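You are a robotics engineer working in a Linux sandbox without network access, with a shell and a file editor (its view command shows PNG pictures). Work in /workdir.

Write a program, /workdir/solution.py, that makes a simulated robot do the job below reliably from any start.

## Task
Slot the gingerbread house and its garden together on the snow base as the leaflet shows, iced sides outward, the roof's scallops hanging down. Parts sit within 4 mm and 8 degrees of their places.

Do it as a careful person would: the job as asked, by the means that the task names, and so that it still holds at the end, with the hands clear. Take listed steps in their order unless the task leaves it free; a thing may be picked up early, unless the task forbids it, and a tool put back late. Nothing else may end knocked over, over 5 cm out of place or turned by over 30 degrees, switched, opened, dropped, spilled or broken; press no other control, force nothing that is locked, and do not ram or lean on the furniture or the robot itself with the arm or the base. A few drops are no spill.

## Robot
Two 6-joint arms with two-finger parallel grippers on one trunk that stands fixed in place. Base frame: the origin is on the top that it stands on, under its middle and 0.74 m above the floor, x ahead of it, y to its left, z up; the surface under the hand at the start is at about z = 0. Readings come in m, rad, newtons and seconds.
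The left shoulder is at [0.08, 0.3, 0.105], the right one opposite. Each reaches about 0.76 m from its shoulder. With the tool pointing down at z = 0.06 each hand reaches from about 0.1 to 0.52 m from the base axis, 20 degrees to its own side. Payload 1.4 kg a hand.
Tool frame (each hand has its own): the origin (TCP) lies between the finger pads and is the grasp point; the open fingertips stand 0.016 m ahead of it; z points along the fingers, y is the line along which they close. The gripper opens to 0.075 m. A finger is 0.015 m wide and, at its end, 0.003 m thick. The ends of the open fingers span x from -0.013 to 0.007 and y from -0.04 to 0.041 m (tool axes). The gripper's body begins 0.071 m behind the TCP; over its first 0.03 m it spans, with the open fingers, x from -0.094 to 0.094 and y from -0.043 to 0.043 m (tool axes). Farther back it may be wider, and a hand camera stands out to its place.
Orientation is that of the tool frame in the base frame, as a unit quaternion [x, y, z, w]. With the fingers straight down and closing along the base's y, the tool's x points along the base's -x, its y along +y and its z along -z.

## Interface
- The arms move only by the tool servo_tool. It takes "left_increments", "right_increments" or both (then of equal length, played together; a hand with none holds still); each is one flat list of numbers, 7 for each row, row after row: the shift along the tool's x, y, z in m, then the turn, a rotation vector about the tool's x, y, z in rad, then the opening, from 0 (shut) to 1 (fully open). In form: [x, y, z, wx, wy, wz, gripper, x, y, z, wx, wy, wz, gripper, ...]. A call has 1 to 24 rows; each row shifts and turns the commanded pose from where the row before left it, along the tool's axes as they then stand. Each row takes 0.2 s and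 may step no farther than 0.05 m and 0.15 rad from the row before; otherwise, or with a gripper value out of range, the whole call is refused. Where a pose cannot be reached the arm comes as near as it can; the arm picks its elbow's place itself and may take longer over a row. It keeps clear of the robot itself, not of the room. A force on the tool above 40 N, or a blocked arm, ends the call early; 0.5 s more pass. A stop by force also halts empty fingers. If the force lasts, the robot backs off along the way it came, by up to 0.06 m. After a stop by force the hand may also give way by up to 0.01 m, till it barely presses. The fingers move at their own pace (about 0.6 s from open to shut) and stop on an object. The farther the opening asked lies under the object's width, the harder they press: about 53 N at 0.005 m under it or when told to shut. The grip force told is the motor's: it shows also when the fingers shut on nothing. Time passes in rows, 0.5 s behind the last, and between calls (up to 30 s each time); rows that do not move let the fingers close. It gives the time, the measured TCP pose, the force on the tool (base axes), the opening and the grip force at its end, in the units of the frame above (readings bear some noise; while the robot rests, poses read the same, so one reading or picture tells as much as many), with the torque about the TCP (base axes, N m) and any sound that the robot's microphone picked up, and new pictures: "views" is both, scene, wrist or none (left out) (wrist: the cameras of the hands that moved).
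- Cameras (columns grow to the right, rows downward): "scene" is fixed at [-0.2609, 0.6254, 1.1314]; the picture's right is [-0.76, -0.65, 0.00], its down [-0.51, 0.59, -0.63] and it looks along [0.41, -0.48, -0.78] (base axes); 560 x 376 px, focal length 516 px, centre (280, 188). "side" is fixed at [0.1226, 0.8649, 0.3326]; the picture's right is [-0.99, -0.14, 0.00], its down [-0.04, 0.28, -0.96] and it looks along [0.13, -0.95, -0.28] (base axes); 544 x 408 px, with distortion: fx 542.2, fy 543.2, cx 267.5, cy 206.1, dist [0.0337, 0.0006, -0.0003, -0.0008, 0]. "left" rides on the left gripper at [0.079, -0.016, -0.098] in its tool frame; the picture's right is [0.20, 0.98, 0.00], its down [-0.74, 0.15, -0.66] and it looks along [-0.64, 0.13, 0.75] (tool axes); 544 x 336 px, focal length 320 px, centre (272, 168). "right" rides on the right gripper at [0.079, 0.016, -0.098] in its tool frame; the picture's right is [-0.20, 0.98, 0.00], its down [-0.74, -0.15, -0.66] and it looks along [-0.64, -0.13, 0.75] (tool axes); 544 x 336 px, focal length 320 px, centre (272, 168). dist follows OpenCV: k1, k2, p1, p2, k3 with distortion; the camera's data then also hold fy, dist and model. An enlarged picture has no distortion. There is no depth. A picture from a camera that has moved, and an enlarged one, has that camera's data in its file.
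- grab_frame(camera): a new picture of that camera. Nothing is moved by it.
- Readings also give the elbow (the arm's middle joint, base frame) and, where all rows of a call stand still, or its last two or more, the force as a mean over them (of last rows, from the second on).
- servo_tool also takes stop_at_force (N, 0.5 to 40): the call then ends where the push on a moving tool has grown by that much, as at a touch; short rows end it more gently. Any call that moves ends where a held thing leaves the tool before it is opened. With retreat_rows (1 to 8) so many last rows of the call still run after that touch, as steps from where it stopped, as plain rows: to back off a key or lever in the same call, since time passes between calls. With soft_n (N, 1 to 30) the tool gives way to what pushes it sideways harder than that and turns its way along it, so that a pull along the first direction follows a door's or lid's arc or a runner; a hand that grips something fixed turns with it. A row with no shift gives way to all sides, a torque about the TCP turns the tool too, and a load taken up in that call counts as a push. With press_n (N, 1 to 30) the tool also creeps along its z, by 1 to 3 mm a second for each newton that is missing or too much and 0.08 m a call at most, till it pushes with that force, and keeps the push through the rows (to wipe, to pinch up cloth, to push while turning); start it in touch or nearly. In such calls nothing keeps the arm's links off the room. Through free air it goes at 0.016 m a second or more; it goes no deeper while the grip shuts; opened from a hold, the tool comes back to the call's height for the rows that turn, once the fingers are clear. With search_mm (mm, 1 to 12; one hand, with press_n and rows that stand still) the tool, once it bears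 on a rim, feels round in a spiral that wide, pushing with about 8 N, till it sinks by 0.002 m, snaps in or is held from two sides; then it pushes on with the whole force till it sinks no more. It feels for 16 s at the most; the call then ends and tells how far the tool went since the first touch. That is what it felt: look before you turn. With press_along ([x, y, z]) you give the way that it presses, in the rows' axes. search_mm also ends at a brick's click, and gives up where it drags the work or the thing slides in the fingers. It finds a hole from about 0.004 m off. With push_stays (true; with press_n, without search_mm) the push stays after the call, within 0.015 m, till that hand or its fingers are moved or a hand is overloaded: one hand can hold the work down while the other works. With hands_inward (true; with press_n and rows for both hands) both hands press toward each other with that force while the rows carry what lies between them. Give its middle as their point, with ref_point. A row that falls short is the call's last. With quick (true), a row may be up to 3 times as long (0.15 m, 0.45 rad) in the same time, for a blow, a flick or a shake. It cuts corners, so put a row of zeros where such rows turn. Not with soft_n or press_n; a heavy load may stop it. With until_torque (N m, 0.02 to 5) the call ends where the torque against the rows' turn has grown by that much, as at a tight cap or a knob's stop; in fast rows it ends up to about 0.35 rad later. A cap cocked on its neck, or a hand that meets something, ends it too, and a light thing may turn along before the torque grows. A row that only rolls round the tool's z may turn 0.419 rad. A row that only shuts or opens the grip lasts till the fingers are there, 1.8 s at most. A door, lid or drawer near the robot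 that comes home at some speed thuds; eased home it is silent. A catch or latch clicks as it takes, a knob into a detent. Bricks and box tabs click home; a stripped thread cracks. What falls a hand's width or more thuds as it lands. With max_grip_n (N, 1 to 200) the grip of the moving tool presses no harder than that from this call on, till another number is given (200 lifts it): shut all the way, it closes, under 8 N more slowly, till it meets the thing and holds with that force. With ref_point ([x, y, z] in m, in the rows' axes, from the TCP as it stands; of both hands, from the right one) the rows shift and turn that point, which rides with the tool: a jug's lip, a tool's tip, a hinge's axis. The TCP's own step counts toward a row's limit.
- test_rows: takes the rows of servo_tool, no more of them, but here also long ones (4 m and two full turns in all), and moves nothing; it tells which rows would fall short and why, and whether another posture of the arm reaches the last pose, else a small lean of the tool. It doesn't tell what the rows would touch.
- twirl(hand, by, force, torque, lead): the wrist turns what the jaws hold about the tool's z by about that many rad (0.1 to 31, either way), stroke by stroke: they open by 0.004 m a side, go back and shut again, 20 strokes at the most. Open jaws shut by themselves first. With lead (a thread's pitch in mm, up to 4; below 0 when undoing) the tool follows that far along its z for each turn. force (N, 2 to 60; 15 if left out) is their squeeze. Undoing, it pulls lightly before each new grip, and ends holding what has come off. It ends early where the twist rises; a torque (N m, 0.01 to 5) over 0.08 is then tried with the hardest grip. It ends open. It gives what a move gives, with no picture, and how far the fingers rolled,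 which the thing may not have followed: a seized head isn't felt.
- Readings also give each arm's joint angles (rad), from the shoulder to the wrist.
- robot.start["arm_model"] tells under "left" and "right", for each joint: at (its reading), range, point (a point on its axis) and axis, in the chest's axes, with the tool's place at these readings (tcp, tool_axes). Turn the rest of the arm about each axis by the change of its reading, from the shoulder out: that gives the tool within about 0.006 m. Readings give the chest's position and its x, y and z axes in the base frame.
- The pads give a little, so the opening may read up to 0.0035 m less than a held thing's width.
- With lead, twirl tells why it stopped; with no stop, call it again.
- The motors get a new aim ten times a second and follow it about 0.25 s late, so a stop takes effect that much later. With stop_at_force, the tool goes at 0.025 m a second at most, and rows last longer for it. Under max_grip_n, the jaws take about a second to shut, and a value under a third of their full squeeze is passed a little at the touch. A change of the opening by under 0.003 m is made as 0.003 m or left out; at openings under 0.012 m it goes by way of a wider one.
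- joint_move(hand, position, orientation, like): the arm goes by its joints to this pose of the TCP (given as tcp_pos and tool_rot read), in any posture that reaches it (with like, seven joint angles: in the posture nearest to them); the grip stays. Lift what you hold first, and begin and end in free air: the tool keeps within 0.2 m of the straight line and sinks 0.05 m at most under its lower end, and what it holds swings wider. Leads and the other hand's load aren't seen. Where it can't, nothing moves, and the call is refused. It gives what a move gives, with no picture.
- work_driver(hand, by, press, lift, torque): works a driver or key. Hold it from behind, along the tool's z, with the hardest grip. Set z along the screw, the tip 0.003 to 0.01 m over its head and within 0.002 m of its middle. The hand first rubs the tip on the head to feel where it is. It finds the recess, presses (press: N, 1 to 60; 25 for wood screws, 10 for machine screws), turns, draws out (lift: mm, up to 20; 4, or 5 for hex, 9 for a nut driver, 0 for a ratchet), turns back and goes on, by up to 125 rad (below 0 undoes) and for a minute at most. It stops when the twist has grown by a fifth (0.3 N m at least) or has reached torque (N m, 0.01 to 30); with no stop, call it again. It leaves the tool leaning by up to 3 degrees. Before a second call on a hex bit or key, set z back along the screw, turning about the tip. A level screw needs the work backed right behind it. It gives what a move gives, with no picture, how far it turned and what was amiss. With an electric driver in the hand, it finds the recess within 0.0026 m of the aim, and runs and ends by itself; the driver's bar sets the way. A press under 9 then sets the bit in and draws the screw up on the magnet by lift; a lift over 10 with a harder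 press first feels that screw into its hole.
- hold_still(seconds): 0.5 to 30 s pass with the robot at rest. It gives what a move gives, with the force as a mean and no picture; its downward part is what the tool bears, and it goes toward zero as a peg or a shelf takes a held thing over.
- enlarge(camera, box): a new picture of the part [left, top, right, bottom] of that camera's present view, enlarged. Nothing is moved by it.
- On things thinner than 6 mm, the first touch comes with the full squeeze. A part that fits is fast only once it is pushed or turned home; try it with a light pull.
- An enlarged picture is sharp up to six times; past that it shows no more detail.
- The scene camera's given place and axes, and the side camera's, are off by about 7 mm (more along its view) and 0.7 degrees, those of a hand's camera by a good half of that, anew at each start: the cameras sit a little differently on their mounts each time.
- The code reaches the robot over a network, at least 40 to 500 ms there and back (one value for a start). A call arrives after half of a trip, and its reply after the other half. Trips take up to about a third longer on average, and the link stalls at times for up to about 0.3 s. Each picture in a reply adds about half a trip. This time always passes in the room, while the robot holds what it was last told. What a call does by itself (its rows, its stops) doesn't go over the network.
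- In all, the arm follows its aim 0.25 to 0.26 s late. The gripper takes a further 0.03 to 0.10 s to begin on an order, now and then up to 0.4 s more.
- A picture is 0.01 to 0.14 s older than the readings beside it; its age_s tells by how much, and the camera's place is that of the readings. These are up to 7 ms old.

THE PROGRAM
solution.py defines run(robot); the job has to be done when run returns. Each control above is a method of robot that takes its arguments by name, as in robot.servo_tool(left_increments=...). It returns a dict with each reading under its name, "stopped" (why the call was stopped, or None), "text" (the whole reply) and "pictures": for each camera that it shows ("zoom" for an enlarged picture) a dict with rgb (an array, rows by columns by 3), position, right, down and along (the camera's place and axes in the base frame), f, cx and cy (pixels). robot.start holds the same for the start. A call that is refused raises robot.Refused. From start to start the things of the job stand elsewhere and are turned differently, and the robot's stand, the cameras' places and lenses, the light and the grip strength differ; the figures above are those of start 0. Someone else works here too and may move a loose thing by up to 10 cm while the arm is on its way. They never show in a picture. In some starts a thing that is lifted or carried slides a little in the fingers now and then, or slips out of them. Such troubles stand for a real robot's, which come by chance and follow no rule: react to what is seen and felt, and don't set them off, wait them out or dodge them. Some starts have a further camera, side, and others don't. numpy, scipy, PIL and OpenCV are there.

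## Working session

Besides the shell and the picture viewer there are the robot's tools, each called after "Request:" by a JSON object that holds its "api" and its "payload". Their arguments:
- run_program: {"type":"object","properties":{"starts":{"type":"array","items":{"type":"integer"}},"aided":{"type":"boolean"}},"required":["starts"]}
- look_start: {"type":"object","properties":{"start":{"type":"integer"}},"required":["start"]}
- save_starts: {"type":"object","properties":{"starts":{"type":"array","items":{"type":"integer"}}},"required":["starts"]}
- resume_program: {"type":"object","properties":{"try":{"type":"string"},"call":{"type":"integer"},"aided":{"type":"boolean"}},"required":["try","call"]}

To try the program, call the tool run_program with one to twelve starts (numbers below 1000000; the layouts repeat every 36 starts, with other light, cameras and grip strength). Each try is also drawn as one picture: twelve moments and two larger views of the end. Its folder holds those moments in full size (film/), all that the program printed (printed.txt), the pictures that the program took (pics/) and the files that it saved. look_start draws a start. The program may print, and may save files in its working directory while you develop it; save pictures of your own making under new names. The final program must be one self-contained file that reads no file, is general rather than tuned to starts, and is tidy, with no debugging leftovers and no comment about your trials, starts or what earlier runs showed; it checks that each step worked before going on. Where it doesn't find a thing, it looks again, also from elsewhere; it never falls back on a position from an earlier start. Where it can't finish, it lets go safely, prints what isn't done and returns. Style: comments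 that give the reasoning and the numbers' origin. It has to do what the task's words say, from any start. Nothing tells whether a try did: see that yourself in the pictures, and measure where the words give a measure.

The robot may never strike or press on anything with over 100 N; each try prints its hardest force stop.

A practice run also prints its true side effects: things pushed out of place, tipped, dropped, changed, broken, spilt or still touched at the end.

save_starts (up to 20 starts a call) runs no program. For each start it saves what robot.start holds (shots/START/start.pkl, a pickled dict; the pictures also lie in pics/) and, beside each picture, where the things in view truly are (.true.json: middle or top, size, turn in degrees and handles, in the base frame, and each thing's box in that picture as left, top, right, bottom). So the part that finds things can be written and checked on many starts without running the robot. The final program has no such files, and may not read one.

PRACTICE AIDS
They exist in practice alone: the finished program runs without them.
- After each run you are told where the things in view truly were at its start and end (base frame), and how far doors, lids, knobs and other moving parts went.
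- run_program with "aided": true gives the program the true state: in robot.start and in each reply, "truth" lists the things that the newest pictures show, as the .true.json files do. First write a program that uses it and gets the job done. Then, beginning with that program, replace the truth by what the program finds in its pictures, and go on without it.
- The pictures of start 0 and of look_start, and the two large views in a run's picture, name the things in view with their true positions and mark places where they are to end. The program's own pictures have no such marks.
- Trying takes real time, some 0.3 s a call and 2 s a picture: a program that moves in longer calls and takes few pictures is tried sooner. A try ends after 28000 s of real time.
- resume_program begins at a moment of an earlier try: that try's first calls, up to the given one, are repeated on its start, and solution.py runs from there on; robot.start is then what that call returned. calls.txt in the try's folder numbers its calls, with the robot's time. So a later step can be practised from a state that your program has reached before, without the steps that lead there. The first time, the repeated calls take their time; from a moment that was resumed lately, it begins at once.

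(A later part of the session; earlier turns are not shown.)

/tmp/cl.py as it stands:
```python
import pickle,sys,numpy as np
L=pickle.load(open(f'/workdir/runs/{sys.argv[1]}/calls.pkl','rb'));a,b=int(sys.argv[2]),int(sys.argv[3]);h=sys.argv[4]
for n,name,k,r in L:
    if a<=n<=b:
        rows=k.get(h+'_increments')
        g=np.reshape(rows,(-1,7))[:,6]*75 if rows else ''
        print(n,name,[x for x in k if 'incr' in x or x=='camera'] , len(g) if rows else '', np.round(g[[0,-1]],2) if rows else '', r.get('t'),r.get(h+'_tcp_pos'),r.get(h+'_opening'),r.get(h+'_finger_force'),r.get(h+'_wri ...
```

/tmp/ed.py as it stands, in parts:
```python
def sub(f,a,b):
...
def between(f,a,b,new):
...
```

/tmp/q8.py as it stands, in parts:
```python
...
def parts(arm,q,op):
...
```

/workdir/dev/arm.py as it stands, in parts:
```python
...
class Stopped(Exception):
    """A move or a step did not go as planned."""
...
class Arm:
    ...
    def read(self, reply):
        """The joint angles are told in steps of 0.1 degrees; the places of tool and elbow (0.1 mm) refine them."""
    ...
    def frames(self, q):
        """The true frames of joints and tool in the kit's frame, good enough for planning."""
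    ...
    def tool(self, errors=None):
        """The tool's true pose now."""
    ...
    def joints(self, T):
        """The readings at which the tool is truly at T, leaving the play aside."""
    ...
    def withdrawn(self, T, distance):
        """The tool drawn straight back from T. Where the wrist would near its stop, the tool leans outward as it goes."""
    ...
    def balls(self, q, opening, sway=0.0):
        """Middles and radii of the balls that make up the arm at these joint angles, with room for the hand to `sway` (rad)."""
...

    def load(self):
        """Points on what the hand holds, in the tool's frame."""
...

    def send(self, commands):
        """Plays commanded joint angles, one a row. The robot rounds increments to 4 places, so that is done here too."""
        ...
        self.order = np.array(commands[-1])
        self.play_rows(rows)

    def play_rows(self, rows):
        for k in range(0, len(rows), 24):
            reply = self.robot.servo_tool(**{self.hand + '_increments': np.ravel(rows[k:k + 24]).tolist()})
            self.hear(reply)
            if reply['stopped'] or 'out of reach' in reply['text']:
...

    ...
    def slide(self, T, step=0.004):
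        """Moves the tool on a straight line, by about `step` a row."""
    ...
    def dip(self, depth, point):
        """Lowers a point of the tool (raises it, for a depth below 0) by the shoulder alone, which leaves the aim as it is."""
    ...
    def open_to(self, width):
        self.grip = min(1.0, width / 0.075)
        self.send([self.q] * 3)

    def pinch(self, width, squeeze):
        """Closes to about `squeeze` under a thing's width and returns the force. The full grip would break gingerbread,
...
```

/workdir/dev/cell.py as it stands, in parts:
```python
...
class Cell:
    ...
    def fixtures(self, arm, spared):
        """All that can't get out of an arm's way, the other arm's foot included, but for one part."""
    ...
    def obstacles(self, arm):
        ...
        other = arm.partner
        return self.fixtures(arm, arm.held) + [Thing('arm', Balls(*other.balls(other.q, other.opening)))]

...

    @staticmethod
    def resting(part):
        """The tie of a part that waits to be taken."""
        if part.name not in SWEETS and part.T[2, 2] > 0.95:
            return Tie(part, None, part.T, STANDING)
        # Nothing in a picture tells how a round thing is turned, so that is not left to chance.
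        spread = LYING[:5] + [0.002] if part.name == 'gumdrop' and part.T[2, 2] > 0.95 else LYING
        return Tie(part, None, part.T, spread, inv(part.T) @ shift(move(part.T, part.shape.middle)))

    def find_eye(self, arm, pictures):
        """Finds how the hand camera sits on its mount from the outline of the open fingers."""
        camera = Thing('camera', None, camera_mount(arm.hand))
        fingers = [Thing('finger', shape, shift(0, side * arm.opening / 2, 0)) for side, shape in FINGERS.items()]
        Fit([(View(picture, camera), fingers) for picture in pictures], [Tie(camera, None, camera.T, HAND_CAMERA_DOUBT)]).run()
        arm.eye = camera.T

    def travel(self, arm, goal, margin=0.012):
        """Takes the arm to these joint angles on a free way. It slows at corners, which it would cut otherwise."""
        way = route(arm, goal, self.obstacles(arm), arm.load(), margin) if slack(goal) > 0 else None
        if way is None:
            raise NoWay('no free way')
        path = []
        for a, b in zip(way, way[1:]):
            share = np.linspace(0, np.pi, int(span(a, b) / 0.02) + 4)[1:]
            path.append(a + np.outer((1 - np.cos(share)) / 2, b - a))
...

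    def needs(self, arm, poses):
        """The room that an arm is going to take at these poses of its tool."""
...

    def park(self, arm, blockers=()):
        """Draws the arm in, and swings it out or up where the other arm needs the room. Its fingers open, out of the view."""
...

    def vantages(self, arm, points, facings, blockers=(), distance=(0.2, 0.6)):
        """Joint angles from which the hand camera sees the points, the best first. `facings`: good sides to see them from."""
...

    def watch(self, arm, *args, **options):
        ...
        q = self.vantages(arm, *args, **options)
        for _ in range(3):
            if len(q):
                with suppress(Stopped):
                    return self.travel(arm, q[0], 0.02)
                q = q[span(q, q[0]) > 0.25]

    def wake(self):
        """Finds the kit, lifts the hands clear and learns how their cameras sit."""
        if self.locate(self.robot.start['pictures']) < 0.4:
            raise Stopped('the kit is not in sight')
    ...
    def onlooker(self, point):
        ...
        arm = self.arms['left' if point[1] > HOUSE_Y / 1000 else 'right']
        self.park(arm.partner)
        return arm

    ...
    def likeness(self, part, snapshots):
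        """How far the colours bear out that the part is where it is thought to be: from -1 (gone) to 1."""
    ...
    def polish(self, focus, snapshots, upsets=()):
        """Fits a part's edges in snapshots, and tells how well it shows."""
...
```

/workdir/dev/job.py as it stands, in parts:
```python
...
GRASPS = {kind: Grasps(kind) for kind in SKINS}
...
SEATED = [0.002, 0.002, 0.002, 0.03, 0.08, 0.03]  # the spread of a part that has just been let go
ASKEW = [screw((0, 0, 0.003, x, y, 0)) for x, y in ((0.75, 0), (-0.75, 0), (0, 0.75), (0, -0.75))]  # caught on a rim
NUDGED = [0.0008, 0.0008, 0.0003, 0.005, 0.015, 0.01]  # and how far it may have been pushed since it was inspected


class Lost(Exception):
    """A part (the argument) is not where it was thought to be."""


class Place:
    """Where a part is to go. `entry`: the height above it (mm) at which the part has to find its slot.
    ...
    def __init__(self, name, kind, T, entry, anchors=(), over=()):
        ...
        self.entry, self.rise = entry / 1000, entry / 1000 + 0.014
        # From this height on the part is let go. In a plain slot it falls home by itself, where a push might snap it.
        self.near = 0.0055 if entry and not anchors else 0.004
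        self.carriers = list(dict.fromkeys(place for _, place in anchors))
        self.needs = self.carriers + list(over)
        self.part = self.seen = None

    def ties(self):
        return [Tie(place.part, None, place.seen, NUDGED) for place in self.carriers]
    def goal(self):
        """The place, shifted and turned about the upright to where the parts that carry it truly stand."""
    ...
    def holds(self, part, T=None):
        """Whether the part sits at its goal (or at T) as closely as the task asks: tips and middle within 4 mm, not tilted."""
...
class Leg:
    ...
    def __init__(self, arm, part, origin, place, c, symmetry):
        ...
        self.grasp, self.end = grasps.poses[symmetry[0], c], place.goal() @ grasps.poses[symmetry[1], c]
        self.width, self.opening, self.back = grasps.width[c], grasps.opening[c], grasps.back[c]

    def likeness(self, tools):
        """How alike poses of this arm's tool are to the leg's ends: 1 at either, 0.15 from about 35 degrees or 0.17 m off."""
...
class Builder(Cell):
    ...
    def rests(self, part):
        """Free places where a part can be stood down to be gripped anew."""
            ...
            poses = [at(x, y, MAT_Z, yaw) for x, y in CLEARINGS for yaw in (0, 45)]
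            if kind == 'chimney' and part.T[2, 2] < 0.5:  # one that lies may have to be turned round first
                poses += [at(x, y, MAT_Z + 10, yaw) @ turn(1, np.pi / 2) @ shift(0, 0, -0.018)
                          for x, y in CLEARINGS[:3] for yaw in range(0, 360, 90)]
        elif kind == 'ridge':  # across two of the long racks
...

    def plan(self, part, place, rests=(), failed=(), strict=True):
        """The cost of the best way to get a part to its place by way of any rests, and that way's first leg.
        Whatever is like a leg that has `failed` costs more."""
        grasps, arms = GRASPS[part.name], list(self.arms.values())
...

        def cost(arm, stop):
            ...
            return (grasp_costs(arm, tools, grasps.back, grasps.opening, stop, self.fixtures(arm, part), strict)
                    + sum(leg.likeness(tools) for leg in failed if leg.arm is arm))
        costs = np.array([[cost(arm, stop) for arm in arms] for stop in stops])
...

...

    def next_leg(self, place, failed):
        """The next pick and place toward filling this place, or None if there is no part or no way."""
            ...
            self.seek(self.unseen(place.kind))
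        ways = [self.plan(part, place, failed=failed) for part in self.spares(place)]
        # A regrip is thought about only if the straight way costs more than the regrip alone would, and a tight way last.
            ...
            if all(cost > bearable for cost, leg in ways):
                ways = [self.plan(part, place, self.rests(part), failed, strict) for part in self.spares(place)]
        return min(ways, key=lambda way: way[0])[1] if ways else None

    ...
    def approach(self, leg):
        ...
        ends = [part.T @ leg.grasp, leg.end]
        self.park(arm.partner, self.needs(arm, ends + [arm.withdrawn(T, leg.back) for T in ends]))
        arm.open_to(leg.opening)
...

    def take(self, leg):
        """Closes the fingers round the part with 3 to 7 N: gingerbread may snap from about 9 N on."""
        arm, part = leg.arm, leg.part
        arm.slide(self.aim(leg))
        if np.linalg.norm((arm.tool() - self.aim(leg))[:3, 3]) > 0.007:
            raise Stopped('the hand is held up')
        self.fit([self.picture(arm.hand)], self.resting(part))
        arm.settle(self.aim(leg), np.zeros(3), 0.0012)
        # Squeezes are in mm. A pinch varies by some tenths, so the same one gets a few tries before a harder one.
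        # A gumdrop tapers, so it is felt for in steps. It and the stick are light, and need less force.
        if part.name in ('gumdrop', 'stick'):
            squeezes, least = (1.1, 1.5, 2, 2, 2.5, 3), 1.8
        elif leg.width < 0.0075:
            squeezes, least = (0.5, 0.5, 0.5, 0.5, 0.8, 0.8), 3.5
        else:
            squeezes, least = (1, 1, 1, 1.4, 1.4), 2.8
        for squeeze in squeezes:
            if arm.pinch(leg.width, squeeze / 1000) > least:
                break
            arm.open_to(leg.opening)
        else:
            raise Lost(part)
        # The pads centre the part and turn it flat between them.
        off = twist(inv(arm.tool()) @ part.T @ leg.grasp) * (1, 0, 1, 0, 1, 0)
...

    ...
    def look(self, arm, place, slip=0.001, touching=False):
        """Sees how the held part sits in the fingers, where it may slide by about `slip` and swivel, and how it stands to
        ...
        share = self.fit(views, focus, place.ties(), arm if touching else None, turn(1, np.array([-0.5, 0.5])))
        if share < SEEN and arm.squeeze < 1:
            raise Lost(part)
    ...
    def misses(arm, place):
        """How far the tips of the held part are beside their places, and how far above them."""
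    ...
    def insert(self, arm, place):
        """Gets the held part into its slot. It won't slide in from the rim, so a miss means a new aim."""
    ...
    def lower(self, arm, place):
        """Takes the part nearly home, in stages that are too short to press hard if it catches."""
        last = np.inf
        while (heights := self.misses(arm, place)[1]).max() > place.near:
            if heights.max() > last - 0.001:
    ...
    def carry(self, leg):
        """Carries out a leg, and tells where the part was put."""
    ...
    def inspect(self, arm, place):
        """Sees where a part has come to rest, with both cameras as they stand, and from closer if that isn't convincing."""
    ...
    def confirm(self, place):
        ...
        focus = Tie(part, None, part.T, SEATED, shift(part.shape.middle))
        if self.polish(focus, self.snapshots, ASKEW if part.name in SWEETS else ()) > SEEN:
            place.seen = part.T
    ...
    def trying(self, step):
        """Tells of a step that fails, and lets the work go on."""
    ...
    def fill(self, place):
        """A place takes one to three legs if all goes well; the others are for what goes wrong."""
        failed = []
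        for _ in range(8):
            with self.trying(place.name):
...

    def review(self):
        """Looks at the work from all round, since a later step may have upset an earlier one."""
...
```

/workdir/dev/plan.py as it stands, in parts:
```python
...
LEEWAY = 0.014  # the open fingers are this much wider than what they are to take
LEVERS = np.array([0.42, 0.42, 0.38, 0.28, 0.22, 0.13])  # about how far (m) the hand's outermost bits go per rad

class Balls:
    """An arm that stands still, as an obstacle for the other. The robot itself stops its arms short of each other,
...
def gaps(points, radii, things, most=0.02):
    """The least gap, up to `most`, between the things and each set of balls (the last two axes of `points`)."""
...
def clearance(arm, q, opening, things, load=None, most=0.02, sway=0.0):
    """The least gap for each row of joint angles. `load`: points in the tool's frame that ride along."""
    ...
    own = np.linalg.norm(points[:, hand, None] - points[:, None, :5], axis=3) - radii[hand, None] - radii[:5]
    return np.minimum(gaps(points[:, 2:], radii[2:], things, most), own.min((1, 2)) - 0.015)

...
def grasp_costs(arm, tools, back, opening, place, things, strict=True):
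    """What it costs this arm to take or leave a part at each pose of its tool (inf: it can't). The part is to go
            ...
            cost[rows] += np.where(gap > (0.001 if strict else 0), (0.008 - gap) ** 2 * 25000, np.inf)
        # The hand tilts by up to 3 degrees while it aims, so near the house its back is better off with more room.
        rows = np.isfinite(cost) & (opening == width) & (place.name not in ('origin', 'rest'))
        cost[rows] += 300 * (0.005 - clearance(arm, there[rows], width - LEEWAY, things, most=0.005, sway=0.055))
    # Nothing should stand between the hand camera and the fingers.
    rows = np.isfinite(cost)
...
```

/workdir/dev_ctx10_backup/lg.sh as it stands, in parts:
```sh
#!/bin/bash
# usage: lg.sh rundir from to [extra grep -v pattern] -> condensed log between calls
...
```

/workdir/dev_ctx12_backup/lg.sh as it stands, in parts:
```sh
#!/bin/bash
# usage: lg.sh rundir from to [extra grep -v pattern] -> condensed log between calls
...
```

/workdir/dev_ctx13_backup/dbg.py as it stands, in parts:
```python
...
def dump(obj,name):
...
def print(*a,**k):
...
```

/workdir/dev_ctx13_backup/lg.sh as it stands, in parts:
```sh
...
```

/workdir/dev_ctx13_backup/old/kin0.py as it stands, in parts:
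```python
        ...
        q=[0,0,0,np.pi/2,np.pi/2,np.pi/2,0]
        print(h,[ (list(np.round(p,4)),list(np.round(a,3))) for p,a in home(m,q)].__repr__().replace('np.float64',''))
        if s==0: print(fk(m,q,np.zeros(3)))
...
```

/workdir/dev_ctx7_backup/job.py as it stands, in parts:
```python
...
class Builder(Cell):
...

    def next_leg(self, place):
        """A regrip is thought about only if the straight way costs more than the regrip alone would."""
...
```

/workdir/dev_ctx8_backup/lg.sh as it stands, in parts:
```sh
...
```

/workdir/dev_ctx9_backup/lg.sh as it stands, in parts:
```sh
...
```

```bash
cd /workdir/dev; cat > /tmp/h3.py <<'E'
import sys,glob,re;sys.path.insert(0,'/workdir/dev')
from off import *
def segs(hand,r):
    q=np.delete(r[hand+'_joint angles'],2);F=links(hand,q);return F
def sd(a,b,c,d):
    s=np.linspace(0,1,25)[:,None];return cdist(a+s*(b-a),c+s*(d-c)).min()
ev=[];ok=[]
for d in sorted(glob.glob('/workdir/runs/0[4-6]*_start*/calls.pkl')):
    try: L=pickle.load(open(d,'rb'))
    except Exception: continue
    for n,name,k,r in L:
        if name!='servo_tool' or 'left_joint angles' not in r: continue
        m=re.search(r'(\w+) hand out of reach.*?: (row.*?) \(row (\d+): the arm would meet the other arm; short by ([\d.]+) m and ([\d.]+)',r['text'])
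        (ev if m else ok).append((d[14:26],n,m and m.groups(),len(list(k.values())[0])//7,np.delete(r['left_joint angles'],2),np.delete(r['right_joint angles'],2),r['left_opening'],r['right_opening']))
pickle.dump((ev,ok),open('/tmp/guard.pkl','wb'));print(len(ev),len(ok))
def table(ql,qr):
    A,B=links('left',ql)[:,:3,3],links('right',qr)[:,:3,3]
    S=[(1,2),(2,3),(3,4),(4,6)]
    return np.array([[sd(A[i],A[j],B[k],B[l]) for k,l in S] for i,j in S])*1e3
for e in ev:
    t=table(e[4],e[5]);print(e[0],e[1],e[2],e[3],np.unravel_index(t.argmin(),t.shape),t.min().round(),t[3].round(),t[:,3].round())
E
python3 /tmp/h3.py 2>&1 | sed 's/np.int64//g' | tail -40 | cut -c1-200; sed -n 60,115p kin.py
```

```text
12 27900
040_start4/c 338 ('right', 'row 9', '9', '0.004', '0.0') 12 ((3), (3)) 124.0 [445. 200. 156. 124.] [182. 246. 198. 124.]
050_start0/c 3014 ('left', 'row 6', '6', '0.009', '0.035') 24 ((3), (2)) 90.0 [320.  92.  90. 105.] [229. 346. 274. 105.]
054_start0/c 1059 ('left', 'row 19', '19', '0.005', '0.017') 24 ((3), (1)) 110.0 [213. 110. 127. 147.] [230. 291. 222. 147.]
054_start0/c 1060 ('left', 'row 1', '1', '0.005', '0.017') 24 ((3), (1)) 111.0 [213. 111. 127. 147.] [230. 291. 222. 147.]
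054_start0/c 1061 ('left', 'row 1', '1', '0.009', '0.017') 24 ((3), (1)) 110.0 [213. 110. 126. 147.] [229. 291. 222. 147.]
054_start0/c 1068 ('left', 'row 8', '8', '0.006', '0.017') 24 ((3), (2)) 91.0 [270.  92.  91. 111.] [438. 340. 267. 111.]
054_start0/c 1142 ('left', 'row 16', '16', '0.018', '0.087') 24 ((3), (1)) 104.0 [150. 104. 147. 186.] [232. 262. 214. 186.]
054_start0/c 1147 ('left', 'row 21', '21', '0.01', '0.052') 24 ((3), (1)) 88.0 [272.  88.  88. 162.] [233. 332. 286. 162.]
061_start14/ 1086 ('left', 'row 19', '19', '0.004', '0.017') 24 ((3), (1)) 84.0 [223.  84.  93. 108.] [236. 292. 224. 108.]
061_start14/ 1088 ('right', 'row 5', '5', '0.011', '0.035') 24 ((3), (2)) 89.0 [241. 102.  89.  90.] [244. 279. 208.  90.]
061_start14/ 1090 ('left', 'row 7', '7', '0.009', '0.07') 24 ((3), (1)) 95.0 [231.  95.  98. 106.] [243. 281. 210. 106.]
061_start15/ 1063 ('left', 'row 22', '22', '0.017', '0.07') 24 ((3), (3)) 121.0 [259. 144. 126. 121.] [231. 254. 199. 121.]
    R = T[:3, :3]
    return np.block([[R, np.cross(T[:3, 3], R.T).T], [np.zeros((3, 3)), R]])


def about(point, T):
    """The turn T, made about a point."""
    return shift(point) @ T @ shift(-np.asarray(point))


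def between(A, B, count):
    """Poses after A up to B, on a straight line and turning evenly."""
    step = twist(inv(A) @ B)
    return np.array([A @ screw(step * k / count) for k in range(1, count + 1)])


def links(hand, q):
    """The frames of the six joints and of the tool, in the robot's frame."""
    s, q = SIDE[hand], np.moveaxis(np.asarray(q, float), -1, 0)
    frames = [shift(0.06, 0.3 * s, 0.105) @ turn(2, -s * q[0])]
    for step in (shift(0.02, 0, 0) @ turn(1, q[1]), shift(0, 0, UPPER_ARM) @ turn(1, q[2] - np.pi / 2),
                 shift(FOREARM) @ turn(1, q[3] - np.pi / 2), shift(0, 0, -WRIST) @ turn(0, s * (q[4] - np.pi / 2)),
                 turn(2, s * q[5]), shift(HAND) @ DOWN):
        frames.append(frames[-1] @ step)
    return np.stack(frames, -3)


def joint_axes(hand, frames):
    s = SIDE[hand]
    return frames[range(6), :3, (2, 1, 1, 1, 0, 2)] * np.array([-s, 1, 1, 1, s, s])[:, None]


def inverse_kinematics(hand, T):
    """Joint angles for tool poses in the robot's frame, with the elbow up; nan where the arm is too short."""
    s, R = SIDE[hand], (T @ DOWN)[..., :3, :3]
    wrist = T[..., :3, 3] - R @ HAND - (0.06, 0.3 * s, 0.105)
    azimuth = np.arctan2(wrist[..., 1], wrist[..., 0])
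    M = turn(2, -azimuth)[..., :3, :3] @ R
    pitch, roll = np.arctan2(M[..., 0, 2], M[..., 2, 2]), np.arctan2(M[..., 1, 0], M[..., 1, 1])
    out = np.hypot(wrist[..., 0], wrist[..., 1]) - 0.02 + WRIST * np.sin(pitch)
    up = wrist[..., 2] + WRIST * np.cos(pitch)
    reach = np.hypot(out, up)
    cosine = (reach ** 2 + UPPER_ARM ** 2 - FOREARM @ FOREARM) / (2 * reach * UPPER_ARM)
    q2 = np.arctan2(out, up) - np.arccos(np.where(np.abs(cosine) <= 1, cosine, np.nan))
    q3 = np.arctan2(FOREARM[2], FOREARM[0]) + np.pi / 2 - q2 - np.arctan2(up - UPPER_ARM * np.cos(q2), out - UPPER_ARM * np.sin(q2))
    return np.stack([-s * azimuth, q2, q3, pitch + np.pi - q2 - q3,
                     np.pi / 2 - s * np.arcsin(np.clip(M[..., 1, 2], -1, 1)), s * roll], -1)


def slack(q):
    """How far the joints are from their nearest stop. A nearly straight elbow counts as one, as it is weak, and so does
    a wrist over the arm's foot, where a small step of the tool would swing the whole arm round."""
    forearm = q[..., 1] + q[..., 2] - np.pi / 2
    out = (0.02 + UPPER_ARM * np.sin(q[..., 1]) + FOREARM[0] * np.cos(forearm) + FOREARM[2] * np.sin(forearm)
           + WRIST * np.cos(forearm + q[..., 3]))
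    room = np.min([np.minimum(q - LOW, HIGH - q).min(-1), q[..., 2] - 0.55, 5 * (out - 0.04)], 0)
    return np.nan_to_num(room, nan=-1.0)
```

```bash
cd /workdir/dev; cat > /tmp/h4.py <<'E'
import sys,glob,re;sys.path.insert(0,'/workdir/dev')
from off import *
ev,ok=pickle.load(open('/tmp/guard.pkl','rb'))
ok=[o for o in ok if o[0][:3]>='050']
r=fake(0);A,B=r.arms['left'],r.arms['right']
for a in (A,B): a.errors=a.errors*0;a.stand=np.eye(4)
def feats(E):
    ql=np.array([e[4] for e in E]);qr=np.array([e[5] for e in E])
    out=[]
    FL,FR=links('left',ql),links('right',qr)
    PL,RL=A.balls(ql,0.05);PR,RR=B.balls(qr,0.05)
    big=RL>0.005
    base=(np.linalg.norm(PL[:,big,None]-PR[:,None,big],axis=3)-RL[big,None]-RR[big]).min((1,2))
    out=[base]
    for z in (0.016,0,-0.02,-0.04):
        tl,tr=move(FL[:,6],(0,0,z)),move(FR[:,6],(0,0,z))
        d=np.minimum((np.linalg.norm(PR[:,big]-tl[:,None],axis=2)-RR[big]).min(1),(np.linalg.norm(PL[:,big]-tr[:,None],axis=2)-RL[big]).min(1))
        out.append(d)
    return np.array(out).T*1e3
F=feats(ev);print(F.round())
G=np.vstack([feats(ok[k:k+1000]) for k in range(0,len(ok),1000)]);G=np.unique(G.round(-0)//3*3,axis=0)
print(len(G));print(np.percentile(G,[0,0.3,1,3,10,30],axis=0).round())
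E
python3 /tmp/h4.py 2>&1 | tail -40 | cut -c1-200
```

```text
[[15. 54. 49. 48. 52.]
 [80. 12. 27. 46. 66.]
 [32. 65. 72. 79. 86.]
 [32. 65. 72. 79. 86.]
 [32. 64. 72. 78. 85.]
 [71. 34. 44. 58. 73.]
 [26. 53. 61. 69. 77.]
 [64. 35. 40. 48. 60.]
 [29. 38. 45. 53. 61.]
 [18. 41. 46. 55. 67.]
 [23. 52. 56. 60. 68.]
 [16. 74. 83. 87. 93.]]
10512
[[ -6.   9.  24.  36.  45.]
 [  6.  39.  48.  60.  69.]
 [ 18.  51.  60.  69.  78.]
 [ 30.  63.  69.  78.  87.]
 [ 48.  81.  84.  93.  99.]
 [ 78. 111. 114. 120. 126.]]
```

```bash
cd /workdir/runs; grep -c "" 0[56]*_start*/log.txt | awk -F: '$2>500' | wc -l; grep -H "left the tool\|thud" 0[3-6]*_start*/log.txt | grep REPLY | cut -c1-170 | head -20; grep -H SEATJUMP 05[4-9]*/log.txt 06*/log.txt | sed -E 's/ +/ /g' | awk '{print}' | python3 -c "
import sys,re
n=0
for l in sys.stdin:
    v=[float(x) for x in re.search(r'SEATJUMP \d+ \[(.*?)\]',l).group(1).split()];n+=1
    if (v[0]**2+v[2]**2)**.5>4.5 or abs(v[4])>120: print(l.strip()[:120])
print(n)" | head -40
```

```text
26
047_start4/log.txt:[605 20] REPLY stopped in row 2 (right hand): the held thing left the tool; the commanded pose is now the measured one ['heard: crash']
050_start0/log.txt:[2683 6510] REPLY stopped in row 17 (right hand): the held thing left the tool; the commanded pose is now the measured one []
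051_start0/log.txt:[757 1454] REPLY stopped in row 4 (right hand): the held thing left the tool; the commanded pose is now the measured one []
052_start1/log.txt:[117 215] REPLY stopped in row 2 (left hand): the held thing left the tool; the commanded pose is now the measured one ['heard: crash']
052_start5/log.txt:[115 185] REPLY stopped in row 2 (right hand): the held thing left the tool; the commanded pose is now the measured one ['heard: crash']
058_start8/log.txt:[780 1655] REPLY stopped in row 7 (right hand): the held thing left the tool; the commanded pose is now the measured one []
061_start18/log.txt:[727 1663] REPLY stopped in row 5 (right hand): the held thing left the tool; the commanded pose is now the measured one []
054_start2/log.txt:[205 385] SEATJUMP 43 [ 5.3 -0.2 -4.5 -1.7 -0.2 -3.9] share 0.81
054_start2/log.txt:[264 482] SEATJUMP 55 [ -1.3 0.7 -0.8 0.9 123.1 5.4] share 0.52
054_start2/log.txt:[297 540] SEATJUMP 61 [ -1.5 1.1 -0.8 -0.3 126. 4.6] share 0.52
054_start2/log.txt:[341 611] SEATJUMP 68 [ -2.4 0.1 -0.6 3.7 135.7 -1.1] share 0.57
058_start12/log.txt:[644 1337] SEATJUMP 105 [ -3.7 -0.1 -4.6 1.4 -14.1 -0.1] share 0.69
15
```

```bash
cd /workdir/dev; ./lg.sh 058_start8 765 812 | head -40; ./lg.sh 051_start0 748 775 | head -24; python3 /tmp/cl.py 058_start8 774 783 right | cut -c1-150
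```

```text
771 settle (3) [0.4 0.6 -1.1 1.8 -0.8 4.4] (0.002, 3)
771 > approach (9) right tcp [384.6 -323.5 90.4] [-179.5 -30. -90.1] open 23.9 F0.1 
776 settle (3) [0.2 -0.2 -0.3 3.3 0.4 7.2] (0.0012,)
777 > pinch (1) right tcp [384.3 -341.5 59.3] [-179.8 -30. -89.9] open 9.9 F0.5 0.50
779 > pinch (1) right tcp [384.6 -341.3 59.3] [-179.9 -30. -89.8] open 9.1 F8.3 8.30
779 > take (8) right tcp [384.6 -341.3 59.3] [-179.9 -30. -89.8] open 9.1 F8.3 
780 REPLY stopped in row 7 (right hand): the held thing left the tool; the commanded pose is now the measured one []
781 > lift (2) right tcp [383.3 -341.9 87.2] [179.9 -29.9 -89.8] open 9.1 F8.7 
790 > look (3) r tips [-0.1 0.6 25.9 -0.1 0.6 25.9] rot [-0.7 -1.1 0.8] F8.4 f[-0.9 -3.8 -1.1] 0.78
790 > bring (9) r tips [-0.1 0.6 25.9 -0.1 0.6 25.9] rot [-0.7 -1.1 0.8] F8.4 f[-0.9 -3.8 -1.1] 
792 settle (1) [1.3 0.5 -0.6 0.6 3.6 1.1] (0.002, 3)
796 > look (3) r tips [-0.3 0.9 15.5 -0.3 0.9 15.5] rot [-0. 0.2 -0.] F8.2 f[-0.7 -1.1 -0.2] 0.71
804 > look (3) r tips [0.8 1.2 16.5 0.8 1.2 16.5] rot [-0. -0.3 0.] F8.4 f[0. 0.6 -0.4] 0.73
806 > dip (1) r tips [0. -0.6 4.5 0. -0.6 4.5] rot [-1.5 0.3 -0.] F8.9 f[-1.1 -1.8 0.4] 
809 > look (3) r tips [0. -0.6 4.3 0. -0.6 4.3] rot [-1.5 0.4 -0.] F8.9 f[-1.1 -1.8 0.4] 0.53
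809 > insert (19) r tips [0. -0.6 4.3 0. -0.6 4.3] rot [-1.5 0.4 -0.] F8.9 f[-1.1 -1.8 0.4] True
752 > pinch (1) right tcp [385.5 -342. 58.2] [-177.8 -29.2 -105.8] open 9.5 F2.7 2.70
754 > pinch (1) right tcp [385. -342. 58.7] [-177.8 -29.1 -105.8] open 9.5 F2.2 2.20
756 > pinch (1) right tcp [384.9 -342. 58.7] [-177.8 -29.1 -105.9] open 8.6 F34.1 34.10
757 REPLY stopped in row 4 (right hand): the held thing left the tool; the commanded pose is now the measured one []
757 ! take Stopped ['stopped in row 4 (right hand): the held thing left the tool; the commanded pose is now the measured one']
759 PRINT left stick: stopped in row 4 (right hand): the held thing left the tool; the commanded pose is now the measured one
759 > next_leg (0) left stick right [384.3 -345.5 23.] [-0. -1.8 0.2] -> left stick [302. 51. 17.] [0. 0. 0.] grasp [0.8 2.9 47.2] [-180. -30. -105.] 
763 > approach (4) right tcp [387.6 -323.4 101.6] [-178. -29.5 -105.8] open 23.9 F0.1 
771 > pinch (1) right tcp [384.1 -341.5 70.5] [-177.9 -29.7 -105.7] open 9.4 F6.9 6.90
772 > take (9) right tcp [382.4 -342.2 97.7] [-178.7 -30. -105.1] open 9.4 F7.0 
774 servo_tool ['right_increments'] 1 [24. 24.] 1328.9 [0.3819, -0.3478, 0.0586] 0.0239 0.0 [3.4, 1.0, 0.0] None
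775 servo_tool ['right_increments'] 1 [24. 24.] 1329.8 [0.3821, -0.3471, 0.0587] 0.0239 0.1 [0.1, -0.1, -1.2] None
776 servo_tool ['right_increments'] 1 [24. 24.] 1330.7 [0.3814, -0.3481, 0.0599] 0.0239 0.1 [1.6, 0.7, -2.2] None
777 servo_tool ['right_increments'] 2 [10.3 10.3] 1332.0 [0.3813, -0.3479, 0.0604] 0.0099 0.5 [0.5, -0.3, -2.1] None
778 servo_tool ['right_increments'] 3 [24. 24.] 1333.4 [0.3811, -0.347, 0.0602] 0.0239 0.0 [-1.8, 0.4, -0.9] None
779 servo_tool ['right_increments'] 2 [8.3  9.15] 1334.7 [0.3815, -0.3474, 0.0604] 0.0091 8.3 [-1.7, -0.7, -1.0] None
780 servo_tool ['right_increments'] 8 [9.15 9.15] 1336.7 [0.3833, -0.3484, 0.0831] 0.0091 8.9 [0.0, 0.5, -2.0] stopped in row 7 (right hand): the held
781 servo_tool ['right_increments'] 2 [9.15 9.15] 1337.8 [0.3808, -0.347, 0.0881] 0.0091 8.7 [0.0, -0.3, -1.3] None
782 servo_tool ['left_increments']   1341.0 [0.3811, -0.3468, 0.0893] 0.0091 7.7 [0.3, 0.0, -1.4] None
783 servo_tool ['right_increments'] 24 [9.15 9.15] 1347.1 [0.2934, -0.0024, 0.2715] 0.0091 8.7 [0.9, 0.1, -1.6] None
```

```bash
cd /workdir; rm -rf dev_ctx14_backup; cp -r dev dev_ctx14_backup; cd dev; cat /tmp/ed.py; cat > /tmp/e1.py <<'E'
exec(open('/tmp/ed.py').read())
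# --- arm: force-limited grip for the stick
sub('arm.py',"""    def play_rows(self, rows):
        for k in range(0, len(rows), 24):
            reply = self.robot.servo_tool(**{self.hand + '_increments': np.ravel(rows[k:k + 24]).tolist()})
""","""    def play_rows(self, rows, **options):
        for k in range(0, len(rows), 24):
            reply = self.robot.servo_tool(**{self.hand + '_increments': np.ravel(rows[k:k + 24]).tolist()}, **options)
""")
sub('arm.py',"""    def send(self, commands):""","""    def send(self, commands, **options):""")
sub('arm.py',"""        self.play_rows(rows)

""","""        self.play_rows(rows, **options)

""")
sub('arm.py',"""        self.grip = min(1.0, width / 0.075)
        self.send([self.q] * 3)
""","""        lifted = {} if self.grip else dict(max_grip_n=200)
        self.grip = min(1.0, width / 0.075)
        self.send([self.q] * 3, **lifted)

    def clamp(self, force):
        \"\"\"Shuts the fingers on a hard thing with this force, which holds till they open.\"\"\"
        self.grip = 0.0
        self.send([self.q] * 10, max_grip_n=force)
""")
# --- job
sub('job.py',"""        # Squeezes are in mm. A pinch varies by some tenths, so the same one gets a few tries before a harder one.
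        # A gumdrop tapers, so it is felt for in steps. It and the stick are light, and need less force.
        if part.name in ('gumdrop', 'stick'):
            squeezes, least = (1.1, 1.5, 2, 2, 2.5, 3), 1.8
        elif leg.width < 0.0075:
            squeezes, least = (0.5, 0.5, 0.5, 0.5, 0.8, 0.8), 3.5
        else:
            squeezes, least = (1, 1, 1, 1.4, 1.4), 2.8
        for squeeze in squeezes:
            if arm.pinch(leg.width, squeeze / 1000) > least:
                break
            arm.open_to(leg.opening)
        else:
            raise Lost(part)
""","""        if not self.close(leg):
            raise Lost(part)
""")
sub('job.py',"""    def take(self, leg):
        \"\"\"Closes the fingers round the part with 3 to 7 N: gingerbread may snap from about 9 N on.\"\"\"
""","""    @staticmethod
    def close(leg):
        \"\"\"Closes the fingers with 3 to 7 N, as gingerbread may snap from about 9 N on. Tells whether the part is in them.\"\"\"
        arm, kind = leg.arm, leg.part.name
        if kind == 'stick':
            arm.clamp(7)
            return abs(arm.opening - leg.width) < 0.003
        # Squeezes are in mm. A pinch varies by some tenths, so the same one gets a few tries before a harder one.
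        # A gumdrop tapers, so it is felt for in steps. It is light, and needs less force.
        if kind == 'gumdrop':
            squeezes, least = (1.1, 1.5, 2, 2, 2.5, 3), 1.8
        elif leg.width < 0.0075:
            squeezes, least = (0.5, 0.5, 0.5, 0.5, 0.8, 0.8), 3.5
        else:
            squeezes, least = (1, 1, 1, 1.4, 1.4), 2.8
        for squeeze in squeezes:
            if arm.pinch(leg.width, squeeze / 1000) > least:
                return True
            arm.open_to(leg.opening)
        return False

    def take(self, leg):
        \"\"\"Slides the open fingers round the part and grips it.\"\"\"
""")
sub('job.py',"""            raise Stopped('the hand is held up')""","""            leg.blame = 3
            raise Stopped('the hand is held up')""")
sub('job.py',"""        for _ in range(3):
            with suppress(Stopped):
                return arm.slide(clear)
            if arm.squeeze < 1:
                break
        arm.held = None
""","""        for _ in range(3):
            with suppress(Stopped):
                arm.slide(clear)
                if arm.holds():
                    return
            if not arm.holds():
                break
        arm.held = None
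""")
sub('job.py',"if share < SEEN and arm.squeeze < 1:","if share < SEEN and not arm.holds():")
sub('arm.py',"""    def load(self):""","""    def holds(self):
        \"\"\"Whether something is between the closed fingers. Shut on nothing, they would show a force too.\"\"\"
        return self.squeeze > 1 and self.opening > 0.004

    def load(self):""")
sub('job.py',"""        last = np.inf
        while (heights""","""        if place.kind == 'stick':  # it has room to lean in its hole, and jams there unless it is pressed home
            arm.dip(self.misses(arm, place)[1].max() + 0.003, arm.seat[:3, 3])
            self.look(arm, place, touching=True)
        last = np.inf
        while (heights""")
sub('job.py',"""        # From this height on the part is let go. In a plain slot it falls home by itself, where a push might snap it.
        self.near = 0.0055 if entry and not anchors else 0.004
""","""        # From this height on the part is let go. In a plain slot a plate falls home by itself, where a push might snap it.
        self.near = 0.0055 if entry and not anchors and kind != 'stick' else 0.004
""")
sub('job.py',"""        self.part = self.seen = None
""","""        self.part = self.seen = None
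        self.failed = []  # the legs that were meant to fill it
""")
sub('job.py',"""        self.width, self.opening, self.back = grasps.width[c], grasps.opening[c], grasps.back[c]
""","""        self.width, self.opening, self.back = grasps.width[c], grasps.opening[c], grasps.back[c]
        self.blame = 1  # what a failure of this leg adds to the cost of doing the same again
""")
sub('job.py',"sum(leg.likeness(tools) for leg in failed","sum(leg.blame * leg.likeness(tools) for leg in failed")
sub('job.py',"""    def next_leg(self, place, failed):""","""    def next_leg(self, place):""")
sub('job.py',"self.plan(part, place, failed=failed)","self.plan(part, place)")
sub('job.py',"self.plan(part, place, self.rests(part), failed, strict)","self.plan(part, place, self.rests(part), strict)")
sub('job.py',"def plan(self, part, place, rests=(), failed=(), strict=True):","def plan(self, part, place, rests=(), strict=True):")
sub('job.py',"Whatever is like a leg that has `failed` costs more.","Whatever is like a leg that has failed costs more.")
sub('job.py',"for leg in failed if leg.arm is arm","for leg in place.failed if leg.arm is arm")
between('job.py',"        failed = []\n        for _ in range(8):","    def review(self):","""        failed, enough = place.failed, len(place.failed) + 5
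        for _ in range(8):
            with self.trying(place.name):
                leg = self.next_leg(place)
                if not leg:
                    print(f'{place.name}: no part was found that a hand can take there')
                    return
                leg.blame = min(len(failed), 1)  # a single failure may be bad luck
                failed.append(leg)
                end = self.carry(leg)
                if end is place:
                    place.part, place.seen = leg.part, leg.part.T
                    self.inspect(leg.arm, place)
                elif end is leg.place:
                    failed.pop()
            if place.part or len(failed) >= enough:
                return

""")
sub('job.py',"""            if kind == 'chimney' and part.T[2, 2] < 0.5:  # one that lies may have to be turned round first
                poses += [at(x, y, MAT_Z + 10, yaw) @ turn(1, np.pi / 2) @ shift(0, 0, -0.018)
""","""            if part.T[2, 2] < 0.5:  # one that lies may have to be turned round first
                poses += [at(x, y, MAT_Z + 1000 * part.shape.high[0], yaw) @ turn(1, np.pi / 2) @ shift(-part.shape.middle)
""")
sub('job.py',"""ASKEW = [screw((0, 0, 0.003, x, y, 0)) for x, y in ((0.75, 0), (-0.75, 0), (0, 0.75), (0, -0.75))]  # caught on a rim
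""","")
sub('job.py',"""NUDGED = [0.0008, 0.0008, 0.0003, 0.005, 0.015, 0.01]  # and how far it may have been pushed since it was inspected
""","""NUDGED = [0.0008, 0.0008, 0.0003, 0.005, 0.015, 0.01]  # and how far it may have been pushed since it was inspected
# How a small part may sit askew in its place: a sweet caught on the rim, a stick jammed in its hole.
ASKEW = {kind: np.array([about((0, 0, pivot), screw((0, 0, 0.003, tilt * np.cos(a), tilt * np.sin(a), 0)))
                         for a in np.arange(first, 6, np.pi / 2)])
         for kind, pivot, tilt, first in (('gumdrop', 0.01, 0.75, 0), ('chimney', 0.018, 0.75, 0), ('stick', 0, 0.3, np.pi / 4))}
""")
sub('job.py',"""        if self.polish(focus, self.snapshots, ASKEW if part.name in SWEETS else ()) > SEEN:""",
"""        upsets = inv(part.T @ focus.about) @ place.goal() @ ASKEW.get(part.name, np.zeros((0, 4, 4))) @ focus.about
        if self.polish(focus, self.snapshots, upsets) > SEEN:""")
sub('job.py',"""        self.park(arm.partner, self.needs(arm, ends""","""        self.make_room(arm, self.needs(arm, ends""")
sub('job.py',"""            self.park(arm.partner)
            for facing""","""            self.make_room(arm)
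            for facing""")
sub('cell.py',"""        self.park(arm.partner)
        return arm""","""        self.make_room(arm)
        return arm""")
sub('cell.py',"""    def vantages(self""","""    def make_room(self, arm, blockers=()):
        \"\"\"Parks the other arm. If this one bars its way, it is parked first.\"\"\"
        try:
            self.park(arm.partner, blockers)
        except Stopped:
            self.park(arm)
            self.park(arm.partner, blockers)

    def vantages(self""")
sub('cell.py',"""        return self.fixtures(arm, arm.held) + [Thing('arm', Balls(*other.balls(other.q, other.opening)))]""",
"""        bulks = other.balls(other.q, other.opening), (other.tool()[None, :3, 3], np.array([SHY]))
        return self.fixtures(arm, arm.held) + [Thing('arm', Balls(*bulk)) for bulk in bulks]""")
sub('plan.py',"""LEVERS =""","""SHY = 0.05  # the robot keeps the fingers about this much farther from the other arm than it does the links
LEVERS =""")
sub('plan.py',"""    return np.minimum(gaps(points[:, 2:], radii[2:], things, most), own.min((1, 2)) - 0.015)""",
"""    shy = gaps(arm.frames(q)[:, 6:, :3, 3], SHY, [thing for thing in things if thing.name == 'arm'], most)
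    return np.min([gaps(points[:, 2:], radii[2:], things, most), own.min((1, 2)) - 0.015, shy], 0)""")
sub('plan.py',"""        # The hand tilts by up to 3 degrees while it aims, so near the house its back is better off with more room.
        rows = np.isfinite(cost) & (opening == width) & (place.name not in ('origin', 'rest'))
        cost[rows] += 300 * (0.005 - clearance(arm, there[rows], width - LEEWAY, things, most=0.005, sway=0.055))
""","""        # The hand tilts by up to 3 degrees while it aims, so its back is better off with more room: near the house,
        # and where a sweet lies among the other parts.
        in_house, strewn = place.name not in ('origin', 'rest'), place.name == 'origin' and place.kind in SWEETS
        rows = np.isfinite(cost) & (opening == width) & (in_house or strewn)
        cost[rows] += 300 * (0.005 - clearance(arm, there[rows], width - LEEWAY * in_house, things, most=0.005, sway=0.055))
""")
E
python3 /tmp/e1.py; grep -n "next_leg" *.py /tmp/mc.py /tmp/smoke.py | head; cat /tmp/mc.py
```

```text
def sub(f,a,b):
    f='/workdir/dev/'+f
    s=open(f).read(); assert s.count(a)==1,(f,a,s.count(a)); open(f,'w').write(s.replace(a,b))
def between(f,a,b,new):
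    f='/workdir/dev/'+f
    s=open(f).read(); assert s.count(a)==1,(f,a,s.count(a)); i=s.index(a); j=s.index(b,i) if b else len(s)
    open(f,'w').write(s[:i]+new+s[j:])
dbg.py:136:    trace(Builder,'next_leg','approach','take','look','bring','insert','deliver','inspect','confirm','fill','spot','find','likeness','review','straighten','lift','mesh')
job.py:158:    def next_leg(self, place):
job.py:435:                leg = self.next_leg(place)
/tmp/mc.py:17:            del LAST[:];t=time.time();leg=c.next_leg(place,[])
import sys,warnings; sys.path.insert(0,'/workdir/dev'); warnings.simplefilter('ignore')
from off import *
r=FakeRobot();r.start=pickle.load(open('/workdir/shots/0/start.pkl','rb'))
for seed in range(int(sys.argv[1]),int(sys.argv[2])):
    rng=np.random.default_rng(seed)
    c=Builder(r);st=[(0,0),(0,-.05),(.05,.1)][seed%3];c.stand_at(shift(*st,0));c.lost=[]
    for arm in c.arms.values():
        arm.q=PARKED[0].copy();arm.errors=arm.GUESS+arm.DOUBT*rng.standard_normal((6,6))*np.c_[[.9,.5,.5,.4,.5,0]]
    c.parts+= [Thing('chimney',SHAPES['chimney'],at(300,-300,9,rng.uniform(0,90))),Thing('gumdrop',SHAPES['gumdrop'],at(371,-233,9)),Thing('gumdrop',SHAPES['gumdrop'],at(430,-290,9))]
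    p0=Builder.plan;LAST=[]
    def plan(*a,**k):
        x=p0(c,*a,**k);LAST.append((x[0],len(a)>4 and not a[4]));return x
    c.plan=plan;out=[];t0=time.time()
    for place in c.places:
        s=''
        for n in range(3):
            del LAST[:];t=time.time();leg=c.next_leg(place,[])
            if not leg: s+='NONE';break
            if n==0: s+='%.1f'%min(x[0] for x in LAST)+'!'*any(x[1] for x in LAST)
            s+=leg.arm.hand[0]+('(%ds)'%(time.time()-t) if time.time()-t>10 else '');leg.part.T=leg.place.goal()
            if leg.place is place: place.part=leg.part;place.seen=leg.part.T;break
        out.append(s)
    print(seed,st,' '.join(out),'%.0fs'%(time.time()-t0),flush=True)
```

```bash
cd /workdir/dev; cat > /tmp/e2.py <<'E'
exec(open('/tmp/ed.py').read())
sub('arm.py',"""        lifted = {} if self.grip else dict(max_grip_n=200)
        self.grip = min(1.0, width / 0.075)
        self.send([self.q] * 3, **lifted)
""","""        clamped, self.grip = self.grip == 0, min(1.0, width / 0.075)
        self.send([self.q] * 3)
        if clamped:
            self.send([self.q] * 2, max_grip_n=200)
""")
E
python3 /tmp/e2.py; sed -i 's/c.next_leg(place,\[\])/c.next_leg(place)/; s/len(a)>4 and not a\[4\]/len(a)>3 and not a[3]/' /tmp/mc.py
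cd ../runs; grep -h "> lift\|> look\|> dip" 058*/log.txt 061*/log.txt 054*/log.txt | grep -o " F[0-9.]*" | tr -d ' F' | sort -n | head -30 | tr '\n' ' '; cd ../dev
cat > /tmp/h5.py <<'E'
import sys,warnings;sys.path.insert(0,'/workdir/dev');warnings.simplefilter('ignore')
from off import *
def go(b,place,N=4):
    for n in range(N):
        t=time.time();leg=b.next_leg(place)
        if not leg: print('  NONE %.0fs'%(time.time()-t));return
        a=leg.arm;T=leg.part.T@leg.grasp
        g=clearance(a,a.joints(T)[None],leg.opening,[p for p in b.parts if p is not leg.part],most=0.02)[0]
        print('  ',a.hand,show(T),'gap %.1f'%(g*1e3),'->',leg.place.name,show(leg.end),'%.0fs'%(time.time()-t));leg.part.T=leg.place.goal()
        if leg.place is place: place.part=leg.part;place.seen=leg.part.T;return
for d,k,ks in (('061_start13',9,(9,)),('061_start18',7,(7,8))):
    n,(b,)=load(f'/workdir/runs/{d}/c_{k:02d}.pkl',FakeRobot())
    for p in b.places: p.failed=[]
    for k in ks: print(d,b.places[k].name);go(b,b.places[k])
E
python3 /tmp/h5.py 2>&1 | tail -20 | cut -c1-200
```

```text
0.2 1.0 1.2 1.2 1.3 1.3 1.3 1.4 1.4 1.4 1.4 1.5 1.5 1.5 1.5 1.5 1.5 1.5 1.5 1.6 1.6 1.6 1.6 1.6 1.6 1.6 1.7 1.7 1.8 1.8 061_start13 chimney
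   right [ 180.1 -216.7   21.9] [-179.8  -15.  -173.8] gap 0.0 -> rest [ 245.  -338.9   30.5] [-180.  -15.  -90.] 6s
   right [ 245.  -342.    30.9] [180.   0.  90.] gap 20.0 -> chimney [395.5  13.6 160.9] [-90.3  90.    0. ] 0s
061_start18 back gumdrop
   right [ 520.8 -305.9   21.7] [-180.     0.  -176.9] gap 20.0 -> rest [ 245.  -341.4   30.9] [-180.    0.  -90.] 39s
   right [ 245.  -331.9   29.2] [180.  30.  90.] gap 13.7 -> back gumdrop [427.   14.3 159.8] [180. -60. 105.] 36s
061_start18 front gumdrop
  NONE 20s
```

```bash
cd /workdir/dev; sed -i 's/return self.squeeze > 1 and self.opening > 0.004/return self.squeeze > 0.6 and self.opening > 0.004/' arm.py; cat > /tmp/h6.py <<'E'
import sys,warnings;sys.path.insert(0,'/workdir/dev');warnings.simplefilter('ignore')
from off import *
for d,k,kind,x in (('061_start13',9,'chimney',0.19),('061_start18',7,'gumdrop',0.2)):
    n,(b,)=load(f'/workdir/runs/{d}/c_{k:02d}.pkl',FakeRobot())
    part=min([p for p in b.parts if p.name==kind],key=lambda p:abs(p.T[0,3]-x));a=b.arms['right'];G=GRASPS[kind]
    print(show(part.T))
    o=Place('origin',kind,part.T,0);tools=part.T@G.poses;things=b.fixtures(a,part)
    c=grasp_costs(a,tools,G.back,G.opening,o,things,False)
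    sel=np.argwhere((np.abs(tools[...,2,1])<0.14)&(tools[...,2,2]<-0.8)&(G.poses[0][:,2,3]>-1))
    seen=set()
    for s,k in sel:
        T=tools[s,k];P=G.poses[0,k];pin=move(P,(0,0,0.0))
        key=tuple(np.round(Rot.from_matrix(T[:3,:3]).as_euler('xyz',degrees=True)[1:]/15))
        q=a.joints(np.array([T,a.withdrawn(T,G.back[k]),shift(0,0,.014)@T]))
        if key in seen and not np.isfinite(c[s,k]): continue
        seen.add(key)
        gs={}
        for th in things:
            g=clearance(a,q[:1],G.opening[k],[th],most=0.02)[0] if np.isfinite(q).all() else 1
            gs[th.name]=min(gs.get(th.name,1),g)
        own=clearance(a,q[:1],G.opening[k],[],most=.05)[0] if np.isfinite(q).all() else 0
        if not np.isfinite(c[s,k]) or c[s,k]<np.sort(c.ravel())[12]: print(show(T),'c %.1f'%c[s,k],'slack',slack(q).round(2).tolist(),'own %.0f'%(own*1e3),{n:round(g*1e3,1) for n,g in gs.items() if g<min(0.008,own)})
E
python3 /tmp/h6.py 2>&1 | tail -50 | sed 's/np.float64//g' | cut -c1-200
```

```text
[ 196.9 -214.9   10.3] [ 78.3  89.8 -95.4]
[ 186.4 -216.    16.4] [179.8  30.    6.2] c inf slack [-0.73, -0.76, -0.73] own 22 {'man': (-18.8), 'room': (0.0)}
[ 186.4 -216.    16.4] [-179.8  -30.  -173.8] c inf slack [0.31, 0.19, 0.25] own 25 {'board': (0.0), 'tree': (-0.3), 'man': (-5.9), 'fence': (0.0), 'room': (0.7)}
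[ 184.8 -216.2   17.1] [179.8  15.    6.2] c inf slack [-0.6, -0.62, -0.6] own -7 {}
[ 184.8 -216.2   17.1] [-179.8  -15.  -173.8] c inf slack [0.46, 0.33, 0.4] own 14 {'board': (5.9), 'fence': (0.0), 'room': (0.6)}
[ 183.  -216.4   17.3] [179.8   0.    6.3] c inf slack [-0.41, -0.42, -0.42] own -30 {}
[ 183.  -216.4   17.3] [-179.8   -0.  -173.7] c inf slack [0.6, 0.47, 0.54] own -2 {}
[ 181.2 -216.6   17.1] [179.8 -15.    6.3] c inf slack [-0.13, -0.05, -0.13] own -39 {}
[ 181.2 -216.6   17.1] [-179.8   15.  -173.7] c inf slack [0.44, 0.51, 0.49] own -13 {}
[ 179.5 -216.8   16.4] [179.8 -30.    6.4] c inf slack [0.12, 0.13, 0.13] own -44 {}
[ 179.5 -216.8   16.4] [-179.8   30.  -173.6] c inf slack [0.29, 0.28, 0.34] own -8 {}
[ 180.1 -216.7   21.9] [-179.8  -15.  -173.8] c 4.8 slack [0.44, 0.32, 0.38] own 12 {'fence': (0.2), 'room': (5.5)}
[ 180.1 -216.7   21.9] [-179.8  -15.  -173.8] c 4.8 slack [0.44, 0.32, 0.38] own 12 {'fence': (0.2), 'room': (5.5)}
[ 205.4 -352.1    8.7] [-149.9   90.    24.8]
[ 200.9 -351.7   16.5] [-180.    30.    -5.3] c inf slack [-0.89, -0.9, -0.89] own 7 {'board': (4.0), 'room': (0.0)}
[ 200.9 -351.7   16.5] [180.  -30.  174.7] c inf slack [0.39, 0.28, 0.34] own -7 {}
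[ 198.7 -351.5   17.4] [-180.    15.    -5.3] c inf slack [-0.8, -0.81, -0.8] own -24 {}
[ 198.7 -351.5   17.4] [180.  -15.  174.7] c inf slack [0.54, 0.42, 0.47] own -29 {}
[ 196.4 -351.3   17.7] [-180.    -0.    -5.3] c inf slack [-0.65, -0.65, -0.65] own -51 {}
[ 196.4 -351.3   17.7] [180.    0.  174.7] c inf slack [0.56, 0.54, 0.59] own -53 {}
[ 194.1 -351.1   17.4] [-180.   -15.    -5.4] c inf slack [-0.34, -0.26, -0.34] own -60 {}
[ 194.1 -351.1   17.4] [180.   15.  174.6] c inf slack [0.4, 0.45, 0.46] own -76 {}
[ 191.9 -350.9   16.5] [-180.   -30.    -5.4] c inf slack [0.01, -0.0, 0.01] own -72 {}
[ 191.9 -350.9   16.5] [180.   30.  174.6] c inf slack [0.26, 0.2, 0.26] own -63 {}
```

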